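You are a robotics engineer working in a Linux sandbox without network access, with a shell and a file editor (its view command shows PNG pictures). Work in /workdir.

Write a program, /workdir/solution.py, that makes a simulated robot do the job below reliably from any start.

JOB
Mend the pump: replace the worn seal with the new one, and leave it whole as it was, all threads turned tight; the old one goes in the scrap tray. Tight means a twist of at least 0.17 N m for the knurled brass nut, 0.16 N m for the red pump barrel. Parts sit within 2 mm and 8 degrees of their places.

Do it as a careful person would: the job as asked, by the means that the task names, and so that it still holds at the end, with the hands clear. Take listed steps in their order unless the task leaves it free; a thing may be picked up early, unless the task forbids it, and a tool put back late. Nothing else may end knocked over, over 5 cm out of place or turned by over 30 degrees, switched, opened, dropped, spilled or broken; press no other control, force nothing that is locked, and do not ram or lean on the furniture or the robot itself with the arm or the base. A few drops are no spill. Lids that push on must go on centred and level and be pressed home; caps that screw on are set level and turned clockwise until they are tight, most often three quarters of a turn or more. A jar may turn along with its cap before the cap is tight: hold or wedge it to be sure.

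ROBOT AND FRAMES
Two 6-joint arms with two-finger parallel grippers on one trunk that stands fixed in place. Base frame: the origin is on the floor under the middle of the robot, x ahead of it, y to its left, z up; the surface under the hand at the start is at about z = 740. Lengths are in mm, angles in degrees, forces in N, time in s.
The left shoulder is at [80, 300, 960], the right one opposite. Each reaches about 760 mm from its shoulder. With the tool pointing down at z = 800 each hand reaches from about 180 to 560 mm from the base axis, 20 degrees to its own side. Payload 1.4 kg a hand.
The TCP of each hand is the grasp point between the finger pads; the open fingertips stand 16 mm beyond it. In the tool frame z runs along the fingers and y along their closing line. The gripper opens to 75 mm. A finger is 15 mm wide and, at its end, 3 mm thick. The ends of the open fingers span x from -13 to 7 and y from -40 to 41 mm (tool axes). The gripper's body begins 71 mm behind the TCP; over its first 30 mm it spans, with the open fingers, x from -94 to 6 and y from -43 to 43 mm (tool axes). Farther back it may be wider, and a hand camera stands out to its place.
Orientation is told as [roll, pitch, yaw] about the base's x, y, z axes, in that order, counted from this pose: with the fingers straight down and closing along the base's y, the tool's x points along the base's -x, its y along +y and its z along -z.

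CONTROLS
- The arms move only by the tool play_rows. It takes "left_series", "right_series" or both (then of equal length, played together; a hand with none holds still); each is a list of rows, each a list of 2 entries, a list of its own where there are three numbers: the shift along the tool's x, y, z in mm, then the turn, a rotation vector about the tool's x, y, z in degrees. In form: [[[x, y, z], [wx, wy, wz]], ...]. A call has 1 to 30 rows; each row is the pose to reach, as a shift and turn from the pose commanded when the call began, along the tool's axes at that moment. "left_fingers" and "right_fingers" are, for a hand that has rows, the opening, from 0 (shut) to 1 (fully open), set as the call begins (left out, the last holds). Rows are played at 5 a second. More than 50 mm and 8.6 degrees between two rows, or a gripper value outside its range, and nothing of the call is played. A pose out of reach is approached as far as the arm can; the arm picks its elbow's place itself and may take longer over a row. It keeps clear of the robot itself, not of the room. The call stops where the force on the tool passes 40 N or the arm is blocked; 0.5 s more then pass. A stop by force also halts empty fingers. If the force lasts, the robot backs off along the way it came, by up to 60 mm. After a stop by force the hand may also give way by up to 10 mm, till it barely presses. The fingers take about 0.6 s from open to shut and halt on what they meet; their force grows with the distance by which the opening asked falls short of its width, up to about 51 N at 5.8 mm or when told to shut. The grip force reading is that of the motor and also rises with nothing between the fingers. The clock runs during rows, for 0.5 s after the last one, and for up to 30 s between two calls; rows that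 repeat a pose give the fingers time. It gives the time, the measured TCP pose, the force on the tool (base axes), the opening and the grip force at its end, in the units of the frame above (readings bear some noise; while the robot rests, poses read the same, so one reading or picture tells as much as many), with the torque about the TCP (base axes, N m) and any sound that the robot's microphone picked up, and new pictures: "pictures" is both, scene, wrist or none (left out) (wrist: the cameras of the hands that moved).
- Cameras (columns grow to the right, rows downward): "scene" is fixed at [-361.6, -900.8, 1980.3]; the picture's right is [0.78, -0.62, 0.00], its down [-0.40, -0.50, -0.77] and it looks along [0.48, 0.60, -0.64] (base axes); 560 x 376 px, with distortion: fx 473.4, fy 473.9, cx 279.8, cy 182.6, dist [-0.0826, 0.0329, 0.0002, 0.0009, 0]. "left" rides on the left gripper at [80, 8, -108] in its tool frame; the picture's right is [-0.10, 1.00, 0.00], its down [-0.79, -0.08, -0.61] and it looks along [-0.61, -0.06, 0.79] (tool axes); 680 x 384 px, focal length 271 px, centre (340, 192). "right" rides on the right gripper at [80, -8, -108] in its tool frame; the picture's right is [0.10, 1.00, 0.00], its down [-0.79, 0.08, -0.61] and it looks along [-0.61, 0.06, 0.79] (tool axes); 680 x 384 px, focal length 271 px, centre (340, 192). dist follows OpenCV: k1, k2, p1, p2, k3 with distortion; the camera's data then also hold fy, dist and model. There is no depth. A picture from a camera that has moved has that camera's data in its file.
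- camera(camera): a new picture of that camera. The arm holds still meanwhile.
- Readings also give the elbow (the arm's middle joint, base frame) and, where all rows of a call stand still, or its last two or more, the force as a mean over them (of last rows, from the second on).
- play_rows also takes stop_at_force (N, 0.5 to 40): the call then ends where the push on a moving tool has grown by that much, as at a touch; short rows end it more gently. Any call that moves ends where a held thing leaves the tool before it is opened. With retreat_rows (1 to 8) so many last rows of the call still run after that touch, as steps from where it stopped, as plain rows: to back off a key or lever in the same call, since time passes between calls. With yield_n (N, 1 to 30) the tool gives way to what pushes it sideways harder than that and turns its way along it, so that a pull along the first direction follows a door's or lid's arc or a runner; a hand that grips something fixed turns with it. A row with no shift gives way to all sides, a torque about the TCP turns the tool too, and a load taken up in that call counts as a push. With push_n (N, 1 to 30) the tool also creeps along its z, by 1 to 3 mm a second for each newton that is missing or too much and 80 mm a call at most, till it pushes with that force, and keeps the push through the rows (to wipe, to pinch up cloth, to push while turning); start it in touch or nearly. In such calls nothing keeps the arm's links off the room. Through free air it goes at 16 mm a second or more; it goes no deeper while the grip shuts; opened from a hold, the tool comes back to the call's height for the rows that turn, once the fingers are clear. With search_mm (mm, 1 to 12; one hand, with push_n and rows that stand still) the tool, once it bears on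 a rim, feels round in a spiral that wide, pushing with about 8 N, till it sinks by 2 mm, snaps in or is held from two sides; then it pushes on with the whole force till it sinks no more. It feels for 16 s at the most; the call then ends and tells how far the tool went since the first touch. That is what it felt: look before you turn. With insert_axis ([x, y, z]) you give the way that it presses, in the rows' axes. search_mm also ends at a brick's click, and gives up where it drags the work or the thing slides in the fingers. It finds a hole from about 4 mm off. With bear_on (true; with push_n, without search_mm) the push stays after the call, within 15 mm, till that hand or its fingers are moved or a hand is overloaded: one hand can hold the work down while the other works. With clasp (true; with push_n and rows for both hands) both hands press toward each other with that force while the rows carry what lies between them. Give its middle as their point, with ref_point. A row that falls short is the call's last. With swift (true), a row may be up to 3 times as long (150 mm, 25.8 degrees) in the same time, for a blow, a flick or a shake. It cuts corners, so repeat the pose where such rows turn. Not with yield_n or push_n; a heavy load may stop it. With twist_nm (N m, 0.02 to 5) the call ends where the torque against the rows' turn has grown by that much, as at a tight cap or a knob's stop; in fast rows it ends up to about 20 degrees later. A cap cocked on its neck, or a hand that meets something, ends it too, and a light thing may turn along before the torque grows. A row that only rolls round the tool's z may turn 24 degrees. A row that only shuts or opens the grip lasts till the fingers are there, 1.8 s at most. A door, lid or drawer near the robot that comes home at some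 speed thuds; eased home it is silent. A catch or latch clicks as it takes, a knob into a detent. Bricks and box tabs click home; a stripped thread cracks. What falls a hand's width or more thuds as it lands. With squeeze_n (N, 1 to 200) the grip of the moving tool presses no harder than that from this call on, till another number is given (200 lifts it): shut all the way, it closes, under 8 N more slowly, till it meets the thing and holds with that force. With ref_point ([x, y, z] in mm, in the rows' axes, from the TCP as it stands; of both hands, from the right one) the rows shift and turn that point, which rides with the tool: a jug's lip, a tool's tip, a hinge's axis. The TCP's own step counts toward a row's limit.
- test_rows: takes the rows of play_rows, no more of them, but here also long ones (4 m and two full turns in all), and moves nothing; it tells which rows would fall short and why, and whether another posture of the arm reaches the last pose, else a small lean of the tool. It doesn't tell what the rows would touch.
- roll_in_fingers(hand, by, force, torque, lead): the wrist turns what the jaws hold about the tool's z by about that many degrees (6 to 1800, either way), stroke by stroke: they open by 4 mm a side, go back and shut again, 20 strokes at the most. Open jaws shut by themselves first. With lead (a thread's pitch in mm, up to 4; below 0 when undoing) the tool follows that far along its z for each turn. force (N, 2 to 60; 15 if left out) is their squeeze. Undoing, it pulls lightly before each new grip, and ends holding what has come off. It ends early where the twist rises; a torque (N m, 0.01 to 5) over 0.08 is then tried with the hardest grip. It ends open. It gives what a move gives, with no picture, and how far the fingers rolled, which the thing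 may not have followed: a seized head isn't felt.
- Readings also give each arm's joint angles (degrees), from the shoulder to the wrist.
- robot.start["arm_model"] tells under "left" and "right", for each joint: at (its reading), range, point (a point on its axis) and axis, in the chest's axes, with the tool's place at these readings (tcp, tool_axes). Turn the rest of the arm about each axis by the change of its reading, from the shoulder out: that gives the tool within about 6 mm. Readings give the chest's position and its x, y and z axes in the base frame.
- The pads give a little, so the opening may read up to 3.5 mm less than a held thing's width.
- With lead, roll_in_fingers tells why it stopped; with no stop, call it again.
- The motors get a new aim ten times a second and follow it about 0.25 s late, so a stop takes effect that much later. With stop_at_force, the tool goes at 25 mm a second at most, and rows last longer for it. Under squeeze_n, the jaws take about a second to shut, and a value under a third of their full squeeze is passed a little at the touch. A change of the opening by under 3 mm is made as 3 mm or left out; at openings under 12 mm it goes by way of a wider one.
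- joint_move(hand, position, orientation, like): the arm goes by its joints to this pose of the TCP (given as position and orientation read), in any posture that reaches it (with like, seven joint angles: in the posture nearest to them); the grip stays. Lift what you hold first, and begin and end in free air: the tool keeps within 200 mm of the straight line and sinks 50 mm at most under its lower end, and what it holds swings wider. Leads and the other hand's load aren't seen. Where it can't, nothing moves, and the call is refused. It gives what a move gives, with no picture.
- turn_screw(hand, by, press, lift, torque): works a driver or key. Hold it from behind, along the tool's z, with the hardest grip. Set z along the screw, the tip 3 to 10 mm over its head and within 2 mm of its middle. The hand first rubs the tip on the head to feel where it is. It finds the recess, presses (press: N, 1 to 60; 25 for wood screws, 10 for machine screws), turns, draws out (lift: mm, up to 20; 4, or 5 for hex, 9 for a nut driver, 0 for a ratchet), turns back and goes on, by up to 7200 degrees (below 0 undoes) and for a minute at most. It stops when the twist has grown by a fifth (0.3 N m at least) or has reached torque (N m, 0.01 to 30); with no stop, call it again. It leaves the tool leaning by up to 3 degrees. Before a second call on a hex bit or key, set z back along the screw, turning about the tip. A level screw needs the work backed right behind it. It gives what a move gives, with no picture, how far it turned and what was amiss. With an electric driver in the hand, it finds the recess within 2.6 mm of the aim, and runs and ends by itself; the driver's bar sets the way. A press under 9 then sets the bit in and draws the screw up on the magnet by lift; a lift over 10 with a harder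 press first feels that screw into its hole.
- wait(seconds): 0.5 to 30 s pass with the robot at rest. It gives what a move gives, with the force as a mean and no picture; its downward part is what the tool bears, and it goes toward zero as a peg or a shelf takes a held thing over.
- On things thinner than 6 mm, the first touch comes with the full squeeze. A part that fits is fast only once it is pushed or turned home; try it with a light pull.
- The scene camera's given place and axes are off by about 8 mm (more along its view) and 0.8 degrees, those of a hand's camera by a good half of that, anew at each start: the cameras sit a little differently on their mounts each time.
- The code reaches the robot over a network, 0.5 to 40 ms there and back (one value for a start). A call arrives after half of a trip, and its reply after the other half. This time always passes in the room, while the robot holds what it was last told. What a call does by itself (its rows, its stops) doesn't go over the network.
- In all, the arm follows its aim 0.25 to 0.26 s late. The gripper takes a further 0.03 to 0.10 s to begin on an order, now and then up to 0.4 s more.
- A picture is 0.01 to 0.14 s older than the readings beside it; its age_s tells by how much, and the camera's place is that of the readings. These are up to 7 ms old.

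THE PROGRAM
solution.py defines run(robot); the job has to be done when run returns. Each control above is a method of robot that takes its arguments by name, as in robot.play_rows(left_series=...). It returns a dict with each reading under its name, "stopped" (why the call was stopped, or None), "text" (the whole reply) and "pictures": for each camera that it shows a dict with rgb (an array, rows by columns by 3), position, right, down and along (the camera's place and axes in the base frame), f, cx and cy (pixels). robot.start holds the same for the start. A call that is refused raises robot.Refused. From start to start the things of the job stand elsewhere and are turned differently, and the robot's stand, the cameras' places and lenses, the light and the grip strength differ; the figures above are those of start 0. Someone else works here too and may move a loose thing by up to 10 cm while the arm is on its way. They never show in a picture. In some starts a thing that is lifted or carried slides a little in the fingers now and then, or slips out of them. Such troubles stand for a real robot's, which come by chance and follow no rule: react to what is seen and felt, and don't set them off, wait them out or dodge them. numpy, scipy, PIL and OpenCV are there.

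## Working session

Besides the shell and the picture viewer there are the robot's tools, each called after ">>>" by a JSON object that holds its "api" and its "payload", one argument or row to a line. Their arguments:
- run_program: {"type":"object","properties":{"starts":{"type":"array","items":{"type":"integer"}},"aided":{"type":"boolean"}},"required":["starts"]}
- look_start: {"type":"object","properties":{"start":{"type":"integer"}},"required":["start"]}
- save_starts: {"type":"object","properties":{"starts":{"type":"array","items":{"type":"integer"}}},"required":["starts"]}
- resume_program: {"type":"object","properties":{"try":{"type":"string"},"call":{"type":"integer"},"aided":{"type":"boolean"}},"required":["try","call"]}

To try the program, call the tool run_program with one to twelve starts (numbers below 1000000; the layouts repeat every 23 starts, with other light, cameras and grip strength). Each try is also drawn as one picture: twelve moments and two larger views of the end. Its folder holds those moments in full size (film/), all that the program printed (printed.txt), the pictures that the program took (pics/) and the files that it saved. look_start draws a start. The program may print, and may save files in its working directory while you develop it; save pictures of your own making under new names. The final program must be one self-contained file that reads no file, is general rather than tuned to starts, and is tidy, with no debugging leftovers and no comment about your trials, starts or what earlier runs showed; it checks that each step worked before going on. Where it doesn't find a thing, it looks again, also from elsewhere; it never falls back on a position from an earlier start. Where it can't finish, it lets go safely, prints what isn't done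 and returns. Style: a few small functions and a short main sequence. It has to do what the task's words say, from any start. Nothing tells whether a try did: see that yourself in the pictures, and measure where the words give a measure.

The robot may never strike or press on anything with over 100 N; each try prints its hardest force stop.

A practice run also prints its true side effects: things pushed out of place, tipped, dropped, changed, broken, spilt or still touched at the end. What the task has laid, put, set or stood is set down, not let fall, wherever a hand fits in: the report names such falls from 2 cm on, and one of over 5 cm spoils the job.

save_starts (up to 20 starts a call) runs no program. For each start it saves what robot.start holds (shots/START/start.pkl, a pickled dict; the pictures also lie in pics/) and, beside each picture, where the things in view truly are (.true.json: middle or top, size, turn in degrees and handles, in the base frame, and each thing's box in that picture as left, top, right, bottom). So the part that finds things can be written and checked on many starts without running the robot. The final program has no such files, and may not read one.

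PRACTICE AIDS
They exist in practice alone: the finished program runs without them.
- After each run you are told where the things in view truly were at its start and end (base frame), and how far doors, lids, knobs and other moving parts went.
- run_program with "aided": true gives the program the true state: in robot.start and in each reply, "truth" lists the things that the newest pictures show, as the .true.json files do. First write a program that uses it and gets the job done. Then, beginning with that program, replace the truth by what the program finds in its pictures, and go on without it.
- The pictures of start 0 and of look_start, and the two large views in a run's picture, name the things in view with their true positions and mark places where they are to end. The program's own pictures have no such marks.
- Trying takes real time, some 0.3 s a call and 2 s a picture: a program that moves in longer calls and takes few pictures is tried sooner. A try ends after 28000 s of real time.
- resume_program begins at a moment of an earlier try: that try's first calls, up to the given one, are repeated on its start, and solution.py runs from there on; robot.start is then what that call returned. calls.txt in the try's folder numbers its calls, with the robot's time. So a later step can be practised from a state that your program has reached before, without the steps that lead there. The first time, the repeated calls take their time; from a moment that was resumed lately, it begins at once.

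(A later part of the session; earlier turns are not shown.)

View /tmp/m.png

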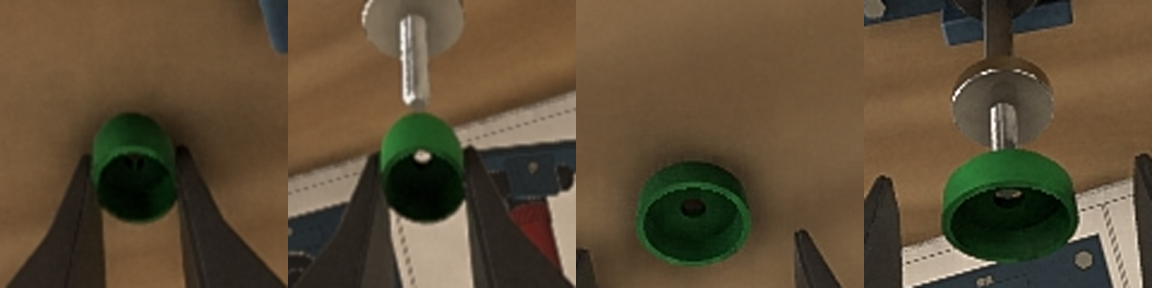

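```bash
cd /workdir/dev; wc -l p1_base.py p2_hand.py p3_job.py; cat p1_base.py
```

```text
  365 p1_base.py
  165 p2_hand.py
  577 p3_job.py
 1107 total
"""Replaces the worn cup seal of a hand pump, guided by the hand cameras."""
from contextlib import suppress
from copy import copy
from dataclasses import dataclass
from itertools import product

import cv2
import numpy as np
from numpy.linalg import norm
from scipy.optimize import least_squares
from scipy.spatial.transform import Rotation

TABLE = 740.0
UP = np.array([0.0, 0.0, 1.0])
DOWN = np.diag([-1.0, 1.0, -1.0])


class Trouble(Exception):
    """A step cannot be completed."""


class Setback(Trouble):
    """A step has gone wrong in a way that another attempt may mend."""


# ---------------------------------------------------------------- geometry

def turn(vector):
    return Rotation.from_rotvec(vector, degrees=True).as_matrix()


def angle(matrix):
    return Rotation.from_matrix(matrix).as_rotvec(degrees=True)


def bearing(vector):
    return np.degrees(np.arctan2(vector[1], vector[0]))


class Pose:
    def __init__(self, p=(0, 0, 0), R=np.eye(3)):
        self.p, self.R = np.array(p, float), R

    def __matmul__(self, other):
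        if isinstance(other, Pose):
            return Pose(self.p + self.R @ other.p, self.R @ other.R)
        return other @ self.R.T + self.p

    def inv(self):
        return Pose(-self.R.T @ self.p, self.R.T)

    def moved(self, shift, rotation=(0, 0, 0)):
        return Pose(self.p + shift, turn(rotation) @ self.R)

    def steps_to(self, other, mm, degrees=7.0):
        shift, rotation = other.p - self.p, angle(other.R @ self.R.T)
        n = int(max(1, np.ceil(norm(shift) / mm), np.ceil(norm(rotation) / degrees)))
        return [self.moved(shift * k / n, rotation * k / n) for k in range(1, n + 1)]


def upright(point, yaw=0.0):
    return Pose(point, turn(UP * yaw))


def grasp(tips, lean):
    """The tool in an upright part's frame, with the fingertips `tips` above the part's foot."""
    R = turn([0, -lean, 0]) @ DOWN
    return Pose(UP * tips - R @ [lean / 6 - 2, 0, 16], R)


def lean_of(hold):
    return -angle(hold.R @ DOWN)[1]


def lathe(*profile, n=48):
    a = np.linspace(0, 2 * np.pi, n, endpoint=False)
    return np.vstack([np.c_[r * np.cos(a), r * np.sin(a), np.full(n, z)] for r, z in profile])


def box(xs, ys, zs):
    return np.stack(np.meshgrid(xs, ys, zs), -1).reshape(-1, 3).astype(float)


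# ---------------------------------------------------------------- the things of the job
# A body is (points of a convex shape, RGB weights that make it brighter than its background, layer);
# it hides the bodies of its own and of lower layers. A mark is (points, the colour to be seen there).

BLUE, BRIGHT, RED, DARK = (-1, 0, 1), (.5, .5, 0), (1, -1.6, 0), (-1, 0, .5)
GREEN, GREY, BRASS, SHADE = (-1, 1, 0), (-.4, 0, 1), (.2, 1, -1.8), (-.5, -.5, 0)


@dataclass(eq=False)
class Thing:
    name: str
    bodies: list
    marks: list
    bulk: list  # upright cylinders to keep clear of: x, y, radius, height


@dataclass(eq=False)
class Part(Thing):
    width: float
    seat: float  # height of its foot in the whole pump
    tips: float  # height of the fingertips above its foot, for carrying
    squeeze: float
    deeper: float = 0  # how much lower they grip it on the rod
    pitch: float = 0
    travel: float = 0  # length of its thread
    leans: tuple = (15, 22, 28, 35)  # of the hand; the larger ones reach farther

    @property
    def rod_hold(self):
        return grasp(self.tips - self.deeper, self.leans[0])

    def pinched(self, width):
        """Its bodies between fingers that are so far apart."""
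        scale = min(1, (width + .3) / self.width) if self is SEAL else 1
        return [(points * [1, scale, 1], colour, layer) for points, colour, layer in self.bodies]


def spot(colour, radius, z):
    return [(lathe((radius, z), (radius / 2, z), n=5), colour), (lathe((27, z), n=12), 'wood')]


SEAL = Part('new seal', [(lathe((13, 0), (14, 1.5), (14.05, 9.5)), GREEN, 5)], spot('green', 10, 6), [(0, 0, 15, 10)],
            width=28, seat=115, tips=1.4, squeeze=1)
WORN = Part('worn seal', [(lathe((13.9, 1.5), (14.5, 10)), SHADE, 5)], spot('dark', 9, 7), [(0, 0, 15, 10)],
            width=29, seat=115, tips=1, squeeze=30)
SPREADER = Part('spreader', [(lathe((11, 0), (11, 16)), GREY, 5), (lathe((3.3, 16), n=16), SHADE, 6)],
                spot('grey', 8, 10), [(0, 0, 11, 16)], width=21, seat=118, tips=10.5, squeeze=30, deeper=-1)
NUT = Part('nut', [(lathe((12.5, .7), (12.5, 9)), BRASS, 7), (lathe((3.3, 9), n=16), SHADE, 8)],
           spot('brass', 9, 6), [(0, 0, 13, 9)], width=25, seat=134, tips=1.4, squeeze=30, deeper=5.4, pitch=1, travel=6.3)
BARREL = Part('barrel', [(lathe((17.5, 0), (17.5, 13.4)), RED, 10), (lathe((16.6, 13.4), (16.6, 102.4)), RED, 10),
                         (lathe((18.1, 102.4), (18.1, 119.7), (16.6, 121.2)), DARK, 11),
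                         (lathe((8, 121.2), (8, 128)), None, 12)],
              [(lathe((9, 5), (9, 40), (9, 80), n=4), 'red'), (lathe((9, 118), n=4), 'dark'), (lathe((34, 0), n=12), 'wood')],
              [(0, 0, 20, 128)], width=33, seat=50, tips=56, squeeze=200, pitch=1.5, travel=4.6, leans=(20,))
PUMP = Thing('pump', [(box((-38, 38), (-62.4, 62.4), (1.2, 6.9)), BLUE, 0)]
             + [(lathe((4.35, 6.9), (4.35, 12), n=16) + bolt, BRIGHT, 0) for bolt in box((-28.3, 28.3), (-52.6, 52.6), 0)]
             + [(box(xs, (-23, 23), (7, 41)), None, 1) for xs in ((-27, -16), (16, 27))]
             + [(box((-12, 12), (-45, 45), (10, 35)), None, 1), (lathe((18, 35), (18, 50)), None, 1),
                (lathe((4, 50), (4, 108)), None, 2), (lathe((12.9, 108), (12.9, 114)), None, 2)],
             [(box((-31, 31), (-40, -30, 30, 40), 7), 'blue'), (lathe((8, 65), (8, 100), (8, 135), n=3), 'red'),
              (np.r_[box((-50, 50), (-50, 0, 50), 0), box((-25, 25), (-75, 75), 0)], 'wood')],
             [(0, 0, 20, 145), (0, -25, 30, 42), (0, 25, 30, 42)] + [(x, y, 12, 12) for x in (-28, 28) for y in (-52, 52)])
STUD = [(lathe((12.9, 114.8)), GREY, 3), (lathe((3.1, 115), (3.1, 138.4), (2.3, 141)), GREY, 4)]
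STUD_TOP, NUT_TOP, SEAL_TOP = 141.0, 143.0, 125.0
TRAY = Thing('scrap tray', [(np.vstack([lathe((8, 21.5), n=12) + c for c in box((-29.5, 29.5), (-42, 42), 0)]), BLUE, 0)],
             [(box((-27, 0, 27), (-40, -14, 14, 40), 18), 'grey'),
              (np.r_[box((-58, 58), (-40, 0, 40), 11), box((-25, 25), (-70, 70), 11)], 'wood')],
             [(0, -17, 44, 22), (0, 17, 44, 22)])

TIP = np.array([[6.4, 7.5, -11.2], [6.5, 2.65, 16], [5.7, .15, 16], [-4.65, .1, 16], [-17.1, .1, 1.9], [6.5, .1, -11.2]])
SHANK = np.array([[6.4, 7.5, -11.2], [-17.1, .1, 1.9], [6.5, .1, -11.2], [7, 29, -65], [-60, 0, -46], [7, 0, -65], [-60, 29, -65]])
PALM = [(box((-94, 6), (-60, 60), (-100, -66)), None, 1)]


def placed(bodies, pose):
    return [(pose @ points, colour, layer) for points, colour, layer in bodies]


def fingers(width, sides=(-1, 1)):
    return [((points + [0, width / 2, 0]) * [1, side, 1], colour, layer)
            for points, colour, layer in ((TIP, DARK, 0), (SHANK, None, 1)) for side in sides]


def envelope(width):
    """Points on the underside of the fingers, the gripper's body and its camera."""
    across = np.linspace(-1, 1, 6)
    return np.r_[box((-5, 6), (-width / 2 - 3, width / 2 + 3), 16), box((-25, -10, 6), across * (width / 2 + 9), -10),
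                 box(np.linspace(-60, 6, 4), across * (width / 2 + 20), -45),
                 box(np.linspace(-94, 6, 6), across * 55, -71), box((30, 60, 80, 100), (-12, 8, 28), -92)]


# ---------------------------------------------------------------- seeing

def best(fits):
    return max(fits, key=lambda fit: fit[1])


class View:
    """A white-balanced picture, the pose of its camera, and the regions that the hand hides."""

    def __init__(self, picture, gain, camera):
        self.rgb, self.camera = picture['rgb'] * np.float32(gain), camera
        self.f, self.centre = picture['f'], np.array([picture['cx'], picture['cy']]) - .5
        self.masks, self.load, self.colours = [], [], None

    def seen_from(self, camera):
        view = copy(self)
        view.camera = camera
        return view

    def pixels(self, points):
        return self.f * points[..., :2] / np.maximum(points[..., 2:], 1) + self.centre

    def hull(self, points):
        return cv2.convexHull(self.pixels(points).astype(np.float32))

    def hulls(self, bodies, pose):
        return [self.hull(self.camera.inv() @ pose @ points) for points, _, _ in bodies]

    def classify(self):
        rgb = cv2.GaussianBlur(self.rgb, (0, 0), .8)
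        r, g, b = np.log(rgb + 4).transpose(2, 0, 1)
        r, b, light = r - g, b - g, rgb.mean(2)
        seen = np.pad(np.ones(np.array(light.shape) - 2, np.uint8), 1)
        for hull in self.masks + self.load:
            cv2.fillConvexPoly(seen, np.int32(hull), 0)
        colours = dict(wood=(abs(r - .28) < .09) & (abs(b + .42) < .12) & (light > 50), green=(r < -.3) & (b < -.35),
                       brass=(abs(r - .45) < .35) & (b < -.9), red=r > .95, blue=(r < .03) & (b > -.1),
                       grey=(abs(r - .1) < .1) & (b > -.3) & (light > 55), dark=(abs(r - .3) < .3) & (light < 65))
        return {name: pixels & (seen > 0) for name, pixels in colours.items()}

    def shows(self, colour, points):
        self.colours = self.colours or self.classify()
        image = self.colours[colour]
        uv = np.clip(np.round(self.pixels(self.camera.inv() @ points)), 0, np.array(image.shape[::-1]) - 1).astype(int)
        return image[uv[..., 1], uv[..., 0]]

    def search(self, marks, places):
        """Pose and score of the place where the picture best shows the marks' colours."""
        found = None, 0
        for yaw in range(-90, 90, 10):
            left, score = places, np.ones(len(places))
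            for points, colour in marks:
                score = score * self.shows(colour, left[:, None] + upright((0, 0, 0), yaw) @ points).mean(1)
                left, score = left[score > .15], score[score > .15]
            if len(left) and score.max() > found[1]:
                top = left[np.argmax(score)]
                found = upright(left[(score > .9 * score.max()) & (norm(left - top, axis=1) < 20)].mean(0), yaw), score.max()
        return found

    def outline(self, bodies, pose, step=2.5):
        """Visible outline samples of each body: its contrast image, model points, outward normals."""
        seen = [pose @ points for points, _, _ in bodies]
        hulls = [self.hull(points) for points in seen]
        for k, (points, colour, layer) in enumerate(bodies):
            if colour is None:
                continue
            uv = self.pixels(seen[k])
            i = cv2.convexHull(uv.astype(np.float32), returnPoints=False).ravel()
            j = np.roll(i, -1)
            side = uv[j] - uv[i]
            length = norm(side, axis=1)
            ends = np.r_[0, np.cumsum(length)]
            s = np.arange(step / 2, ends[-1], max(step, ends[-1] / 400))
            e = np.searchsorted(ends, s) - 1
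            t = ((s - ends[e]) / length[e])[:, None]
            model = points[i[e]] * (1 - t) + points[j[e]] * t
            normal = np.c_[side[e, 1], -side[e, 0]] / length[e, None]
            uv = self.pixels(pose @ model)
            free = np.all((uv > 3) & (uv < np.array(self.rgb.shape[1::-1]) - 4), axis=1)
            before = [hulls[m] for m, body in enumerate(bodies) if m != k and body[2] >= max(layer, 1)]
            for hull in self.masks + self.load + before:
                free &= np.array([cv2.pointPolygonTest(hull, point, True) < -2 for point in uv.tolist()], bool)
            if free.sum() > 1:
                yield self.rgb @ np.float32(colour), model[free], normal[free]

    @staticmethod
    def edges(image, uv, normal, reach):
        """The steepest fall of the image along each normal, and whether it is a clear edge."""
        s = np.arange(-reach - 1.5, reach + 1.6, .5)
        profile = 0
        for along in (-1, 0, 1):
            at = np.float32((uv + along * normal[:, ::-1] * [-1, 1])[:, None] + s[:, None] * normal[:, None])
            profile = profile + cv2.remap(image, at, None, cv2.INTER_LINEAR, borderMode=cv2.BORDER_REPLICATE) / 3
        fall = (profile[:, :-4] + profile[:, 1:-3] - profile[:, 3:-1] - profile[:, 4:]) / 2
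        s = s[2:-2]
        k = 1 + np.argmax((fall * np.exp(-.5 * (s / reach) ** 2))[:, 1:-1], axis=1)
        a, b, c = (fall[np.arange(len(k)), k + d] for d in (-1, 0, 1))
        offset = s[k] + .5 * np.clip((a - c) / np.minimum(2 * (a - 2 * b + c), -1e-6), -1, 1)
        return uv + offset[:, None] * normal, b > max(2, .3 * np.median(b))

    def best_shift(self, bodies, pose, span):
        score = np.zeros((2 * span + 1, 2 * span + 1))
        score[span, span] = 1
        for image, model, normal in self.outline(bodies, pose, 4):
            image = cv2.GaussianBlur(image, (0, 0), 1.5)
            gx, gy = (np.pad(cv2.Sobel(image, -1, *d) / 8, span) for d in ((1, 0), (0, 1)))
            for (u, v), n in zip(np.round(self.pixels(pose @ model)).astype(int), normal):
                window = np.s_[v:v + 2 * span + 1, u:u + 2 * span + 1]
                score += np.clip(-gx[window] * n[0] - gy[window] * n[1], -3, 6)
        return np.array(np.unravel_index(np.argmax(score), score.shape)[::-1]) - span

    def planes(self, bodies, pose, reach):
        """For each outline sample: its model point, the plane of the edge near it (scaled to pixels), and its clarity."""
        pose = self.camera.inv() @ pose
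        for image, model, normal in self.outline(bodies, pose):
            found, clear = self.edges(image, self.pixels(pose @ model), normal, reach)
            across = np.c_[normal * self.f, ((self.centre - found) * normal).sum(1)] / (pose @ model)[:, 2:] @ self.camera.R.T
            yield model, across, across @ self.camera.p, clear

    def fit(self, bodies, guess, mm, degrees, span, *others):
        """The pose near the guess where the bodies' outline meets the edges, and the share that does."""
        spread = np.r_[np.broadcast_to(mm, 3), np.broadcast_to(degrees, 3)]
        pose = lambda d: guess.moved(d[:3], d[3:])
        soft = lambda e: np.sign(e) * np.sqrt(np.log1p(e * e))
        seen = self.camera.inv() @ guess
        shift = self.best_shift(bodies, seen, span) * (seen @ bodies[0][0])[:, 2].mean() / self.f
        d = np.r_[self.camera.R[:, :2] @ shift, 0, 0, 0]
        for reach in (6, 4, 2.5, 2):
            samples = [sample for view in (self, *others) for sample in view.planes(bodies, pose(d), reach)]
            if not samples:
                return guess, 0.0
            model, across, offset, clear = map(np.concatenate, zip(*samples))
            miss = lambda d: ((pose(d) @ model * across).sum(1) - offset)[clear]
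            d = least_squares(lambda d: np.r_[soft(miss(d) * 5 / reach), d / spread], d).x
        return pose(d), np.sum(abs(miss(d)) < .7) / len(model)


# ---------------------------------------------------------------- the arm

class Arm:
    """Kinematics of one arm, from the model that the robot gives."""

    def __init__(self, start, side):
        model = start['arm_model'][side]
        self.used = [k for k, axis in enumerate(model['axis']) if any(axis)]
        chest = Pose(start['chest position'], np.array(start['chest axes']).T)
        self.points = chest @ np.array(model['point'])[self.used]
        self.axes = np.array(model['axis'])[self.used] @ chest.R.T
        self.axes /= norm(self.axes, axis=1)[:, None]
        self.rest, self.limits = np.array(model['at'])[self.used], np.array(model['range'])[self.used]
        self.tool = chest @ Pose(model['tcp'], Rotation.from_matrix(np.array(model['tool_axes']).T).as_matrix())

    def forward(self, q):
        """Tool pose and Jacobian."""
        link, points, axes = Pose(), [], []
        for point, axis, R in zip(self.points, self.axes, turn(self.axes * (q - self.rest)[:, None])):
            points.append(link @ point)
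            axes.append(link.R @ axis)
            link = link @ Pose(point - R @ point, R)
        tool = link @ self.tool
        return tool, np.c_[np.radians(np.cross(axes, tool.p - np.array(points))), axes].T

    def solve(self, pose, q, margin=0.0):
        """Joint angles for the pose, or None if it is out of reach."""
        for _ in range(15):
            tool, jacobian = self.forward(q)
            miss = np.r_[pose.p - tool.p, angle(pose.R @ tool.R.T)]
            if norm(miss) < .01:
                return q
            step = np.linalg.lstsq(jacobian, miss, rcond=None)[0]
            q = np.clip(q + step * min(1, 40 / abs(step).max()), *(self.limits + [margin, -margin]).T)
        return None

    def reaches(self, pose):
        q = self.solve(pose, self.rest, 3)
        return q is not None and q[2] < 160

    def outward(self, point):
        return bearing(point - self.points[0])

    def drawn_in(self, pose):
        """The pose, moved towards the shoulder as far as it takes to reach it."""
        inward = turn(UP * self.outward(pose.p)) @ [-1, 0, 0]
        for distance in range(0, 150, 6):
            if self.reaches(pose.moved(inward * distance)):
                return pose.moved(inward * distance)
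        raise Trouble('a pose is out of reach')

    def angles(self, pose, q):
        q = self.solve(pose, q)
        return self.solve(self.drawn_in(pose), self.rest, 3) if q is None else q
```

```bash
cd /workdir/dev; cat p2_hand.py
```

```text
class Hand:
    """One hand. Poses are true ones; `error` and `twist` tell them from what the motors read."""

    FRICTION = np.array([.3, .6, .5, .4, .5, .45])
    SOFTNESS = np.degrees(np.degrees(1e-3)) / np.array([80, 80, 80, 10, 10, 10])
    SHIVER = np.array([.6, 2, -1.6, 1.5, 1.5, .8])
    FINE = [1, 3, 4]
    WOOD = np.array([150, 112, 72])

    def __init__(self, robot, side):
        self.robot, self.side, self.arm = robot, side, Arm(robot.start, side)
        self.error, self.twist, self.gain = Pose(), Pose(), 1
        self.held = self.hold = None
        self.note(robot.start)
        self.aim, self.goal, self.lead, self.sag = self.read, self.read, np.zeros(6), np.zeros(6)
        picture = robot.start['pictures'][side]
        axes = Rotation.from_matrix(np.array([picture['right'], picture['down'], picture['along']]).T)
        self.mount = self.read.inv() @ Pose(picture['position'], axes.as_matrix())

    def note(self, reply):
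        value = lambda name: np.array(reply[f'{self.side}_{name}'], float)
        self.read = Pose(value('position'), Rotation.from_euler('xyz', value('orientation'), degrees=True).as_matrix() @ DOWN)
        self.width, self.torque, self.q = value('width'), value('torque'), value('joint angles')[self.arm.used]
        self.stopped = reply['stopped']
        if 'commanded pose is now the measured' in reply['text']:
            self.aim, self.goal, self.lead = self.read, self.read, np.zeros(6)

    def as_true(self, pose):
        pose = pose @ self.twist
        return Pose(pose.p + self.error.p, self.error.R @ pose.R)

    def as_read(self, pose):
        return Pose(pose.p - self.error.p, self.error.R.T @ pose.R) @ self.twist.inv()

    @property
    def pose(self):
        return self.as_true(self.read)

    @property
    def part(self):
        return self.pose @ self.hold.inv()

    def correct(self, true):
        read = self.read @ self.twist
        self.error = Pose(true.p - read.p, true.R @ read.R.T)

    def reaches(self, pose):
        return self.arm.reaches(self.as_read(pose))

    def play(self, aims, opening=None, **options):
        if opening is not None:
            options[self.side + '_fingers'] = min(opening / 75, 1)
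        aims = [step for a, b in zip([self.aim, *aims], aims) for step in a.steps_to(b, 48, 8.4)]
        for first in range(0, len(aims), 30):
            rows = [self.aim.inv() @ aim for aim in aims[first:first + 30]]
            options[self.side + '_series'] = [[row.p.tolist(), angle(row.R).tolist()] for row in rows]
            reply = self.robot.play_rows(**options)
            self.aim = aims[first + len(rows) - 1]
            self.note(reply)
            if self.held and (self.width < 8 or 'left the tool' in str(self.stopped)):
                part, self.held = self.held, None
                raise Setback(f'the {part.name} slipped from the fingers')
            if self.stopped:
                break

    def go(self, *poses, mm=25.0, degrees=7.0, push=0.0, **options):
        """Straight moves. Each joint is led by the dead band of its friction, and by what a downward push bends it."""
        path, aims = [self.goal], []
        for pose in poses:
            path += path[-1].steps_to(self.as_read(pose), mm, degrees)
        q = self.arm.angles(self.goal, self.q)
        for pose in path[1:]:
            before, q = q, self.arm.angles(pose, q)
            self.lead = self.lead + (np.sign(q - before) * self.FRICTION - self.lead) * (1 - np.exp(-abs(q - before) / .3))
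            bend = -push * self.leverage(q)[2] * self.SOFTNESS if push else 0
            aims.append(self.arm.forward(q + self.lead + bend)[0])
        self.goal = self.arm.forward(q)[0]
        self.play(aims, **options)

    def shiver(self, q, amplitude):
        """Comes to the joint angles with a fading shiver, which frees joints from their friction, and learns their sag."""
        self.goal, middle = self.arm.forward(q)[0], q + self.lead + self.sag
        self.play([self.arm.forward(middle + amplitude * (1 - k / 12) * (-1) ** k)[0] for k in range(13)])
        self.sag = np.clip(self.sag + .6 * (self.lead == 0) * (q - self.arm.angles(self.read, self.q)), -.7, .7)

    def settle(self, pose, within):
        """Fine positioning by all joints; it needs a few millimetres of room all round."""
        pose = self.as_read(pose)
        for _ in range(3):
            if norm(pose.p - self.read.p) > within:
                self.lead = np.zeros(6)
                self.shiver(self.arm.angles(pose, self.q), self.SHIVER)

    def leverage(self, q):
        """How the held part's foot moves with each joint."""
        tool, jacobian = self.arm.forward(q)
        return jacobian[:3] + np.radians(np.cross(jacobian[3:].T, tool.R @ self.hold.inv().p)).T

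    def trim(self, shift):
        """Moves the held part's foot by a few millimetres: sideways by the wrist, up or down by the shoulder."""
        q = self.arm.angles(self.read, self.q)
        q[self.FINE] += np.linalg.solve(self.leverage(q)[:, self.FINE], shift)
        self.lead = self.FRICTION * [0, -np.sign(shift[2]), 0, 0, 0, 0]
        self.shiver(q, self.SHIVER * [0, 0, 0, 1, 1, 0])

    def sink(self, depth):
        """Lowers the held part by the shoulder alone, so that no other joint jerks."""
        q, aim = self.arm.angles(self.read, self.q), self.arm.angles(self.aim, self.q)
        q[1] -= depth / self.leverage(q)[2, 1]
        self.goal, self.lead = self.arm.forward(q)[0], self.FRICTION * [0, np.sign(depth), 0, 0, 0, 0]
        self.play([self.arm.forward(np.r_[aim[0], q1, aim[2:]])[0] for q1 in np.linspace(aim[1], q[1] + self.lead[1], 7)[1:]])

    def travel(self, pose, above, opening=None):
        """Up, across at a safe height, and down."""
        points = envelope(75) if self.held is None else np.r_[envelope(75), [self.hold.inv().p]]
        lifted = lambda pose: pose.moved(UP * max(0, TABLE + above - (pose @ points)[:, 2].min()))
        start, end = (self.arm.angles(self.as_read(lifted(end)), self.arm.rest) for end in (self.as_true(self.goal), pose))
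        across = [lifted(self.as_true(self.arm.forward(q)[0])) for q in np.linspace(start, end, 5)]
        self.go(lifted(self.as_true(self.goal)))
        self.go(*across, pose, opening=opening)

    def grip(self, part, hold, squeeze):
        """Shuts the fingers and tells whether the part is between them."""
        self.play([self.aim], 0, squeeze_n=squeeze)
        if -(16 if part is SEAL else 4.5) < self.width - part.width < 4.5:
            self.held, self.hold = part, hold
        return self.held is not None

    def release(self, opening):
        self.held = None
        self.play([self.aim], opening)

    def relax(self):
        """Takes the strain off the arm."""
        self.goal, self.lead = self.read, np.zeros(6)
        self.play(self.aim.steps_to(self.read, 10))

    def look(self):
        """A new view. It also tells whether the held part has slid in the fingers."""
        view = View(self.robot.camera(camera=self.side)['pictures'][self.side], self.gain, self.pose @ self.mount)
        view.masks = view.hulls(fingers(self.width) + PALM, self.pose)
        if self.held:
            bodies, near = self.held.pinched(self.width), view.seen_from(self.hold @ self.mount)
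            if self.held is BARREL:
                found, share = best(near.fit(bodies, Pose(UP * -slide), (2, 1, 2), (2, 3, .01), 14) for slide in (0, 14, 28))
            else:
                found, share = near.fit(bodies, Pose(), (2, .5, 1), (.01, 3, .01), 14)
            if share > .6 and (norm(angle(found.R)) > 6 or self.held is BARREL and norm(found.p) > 3):
                self.hold = found.inv() @ self.hold
            elif share > .6 and norm(found.p) > 1.6:
                self.hold = Pose(-found.p) @ self.hold
            view.load = view.hulls(bodies, self.part)
        return view

    def calibrate(self):
        """Finds the camera's white balance and its true place on the hand, seeing the fingers before the bare table."""
        self.gain = self.gain * self.WOOD / np.median(self.look().rgb[:110, 200:480], axis=(0, 1))
        view = self.look().seen_from(Pose())
        view.masks = []
        tool, share = best(view.fit(fingers(self.width), self.mount.inv().moved(UP * z), 6, .5, 12) for z in (-8, 0, 8))
        if share > .75:
            self.mount = tool.inv()
        return share > .75
```

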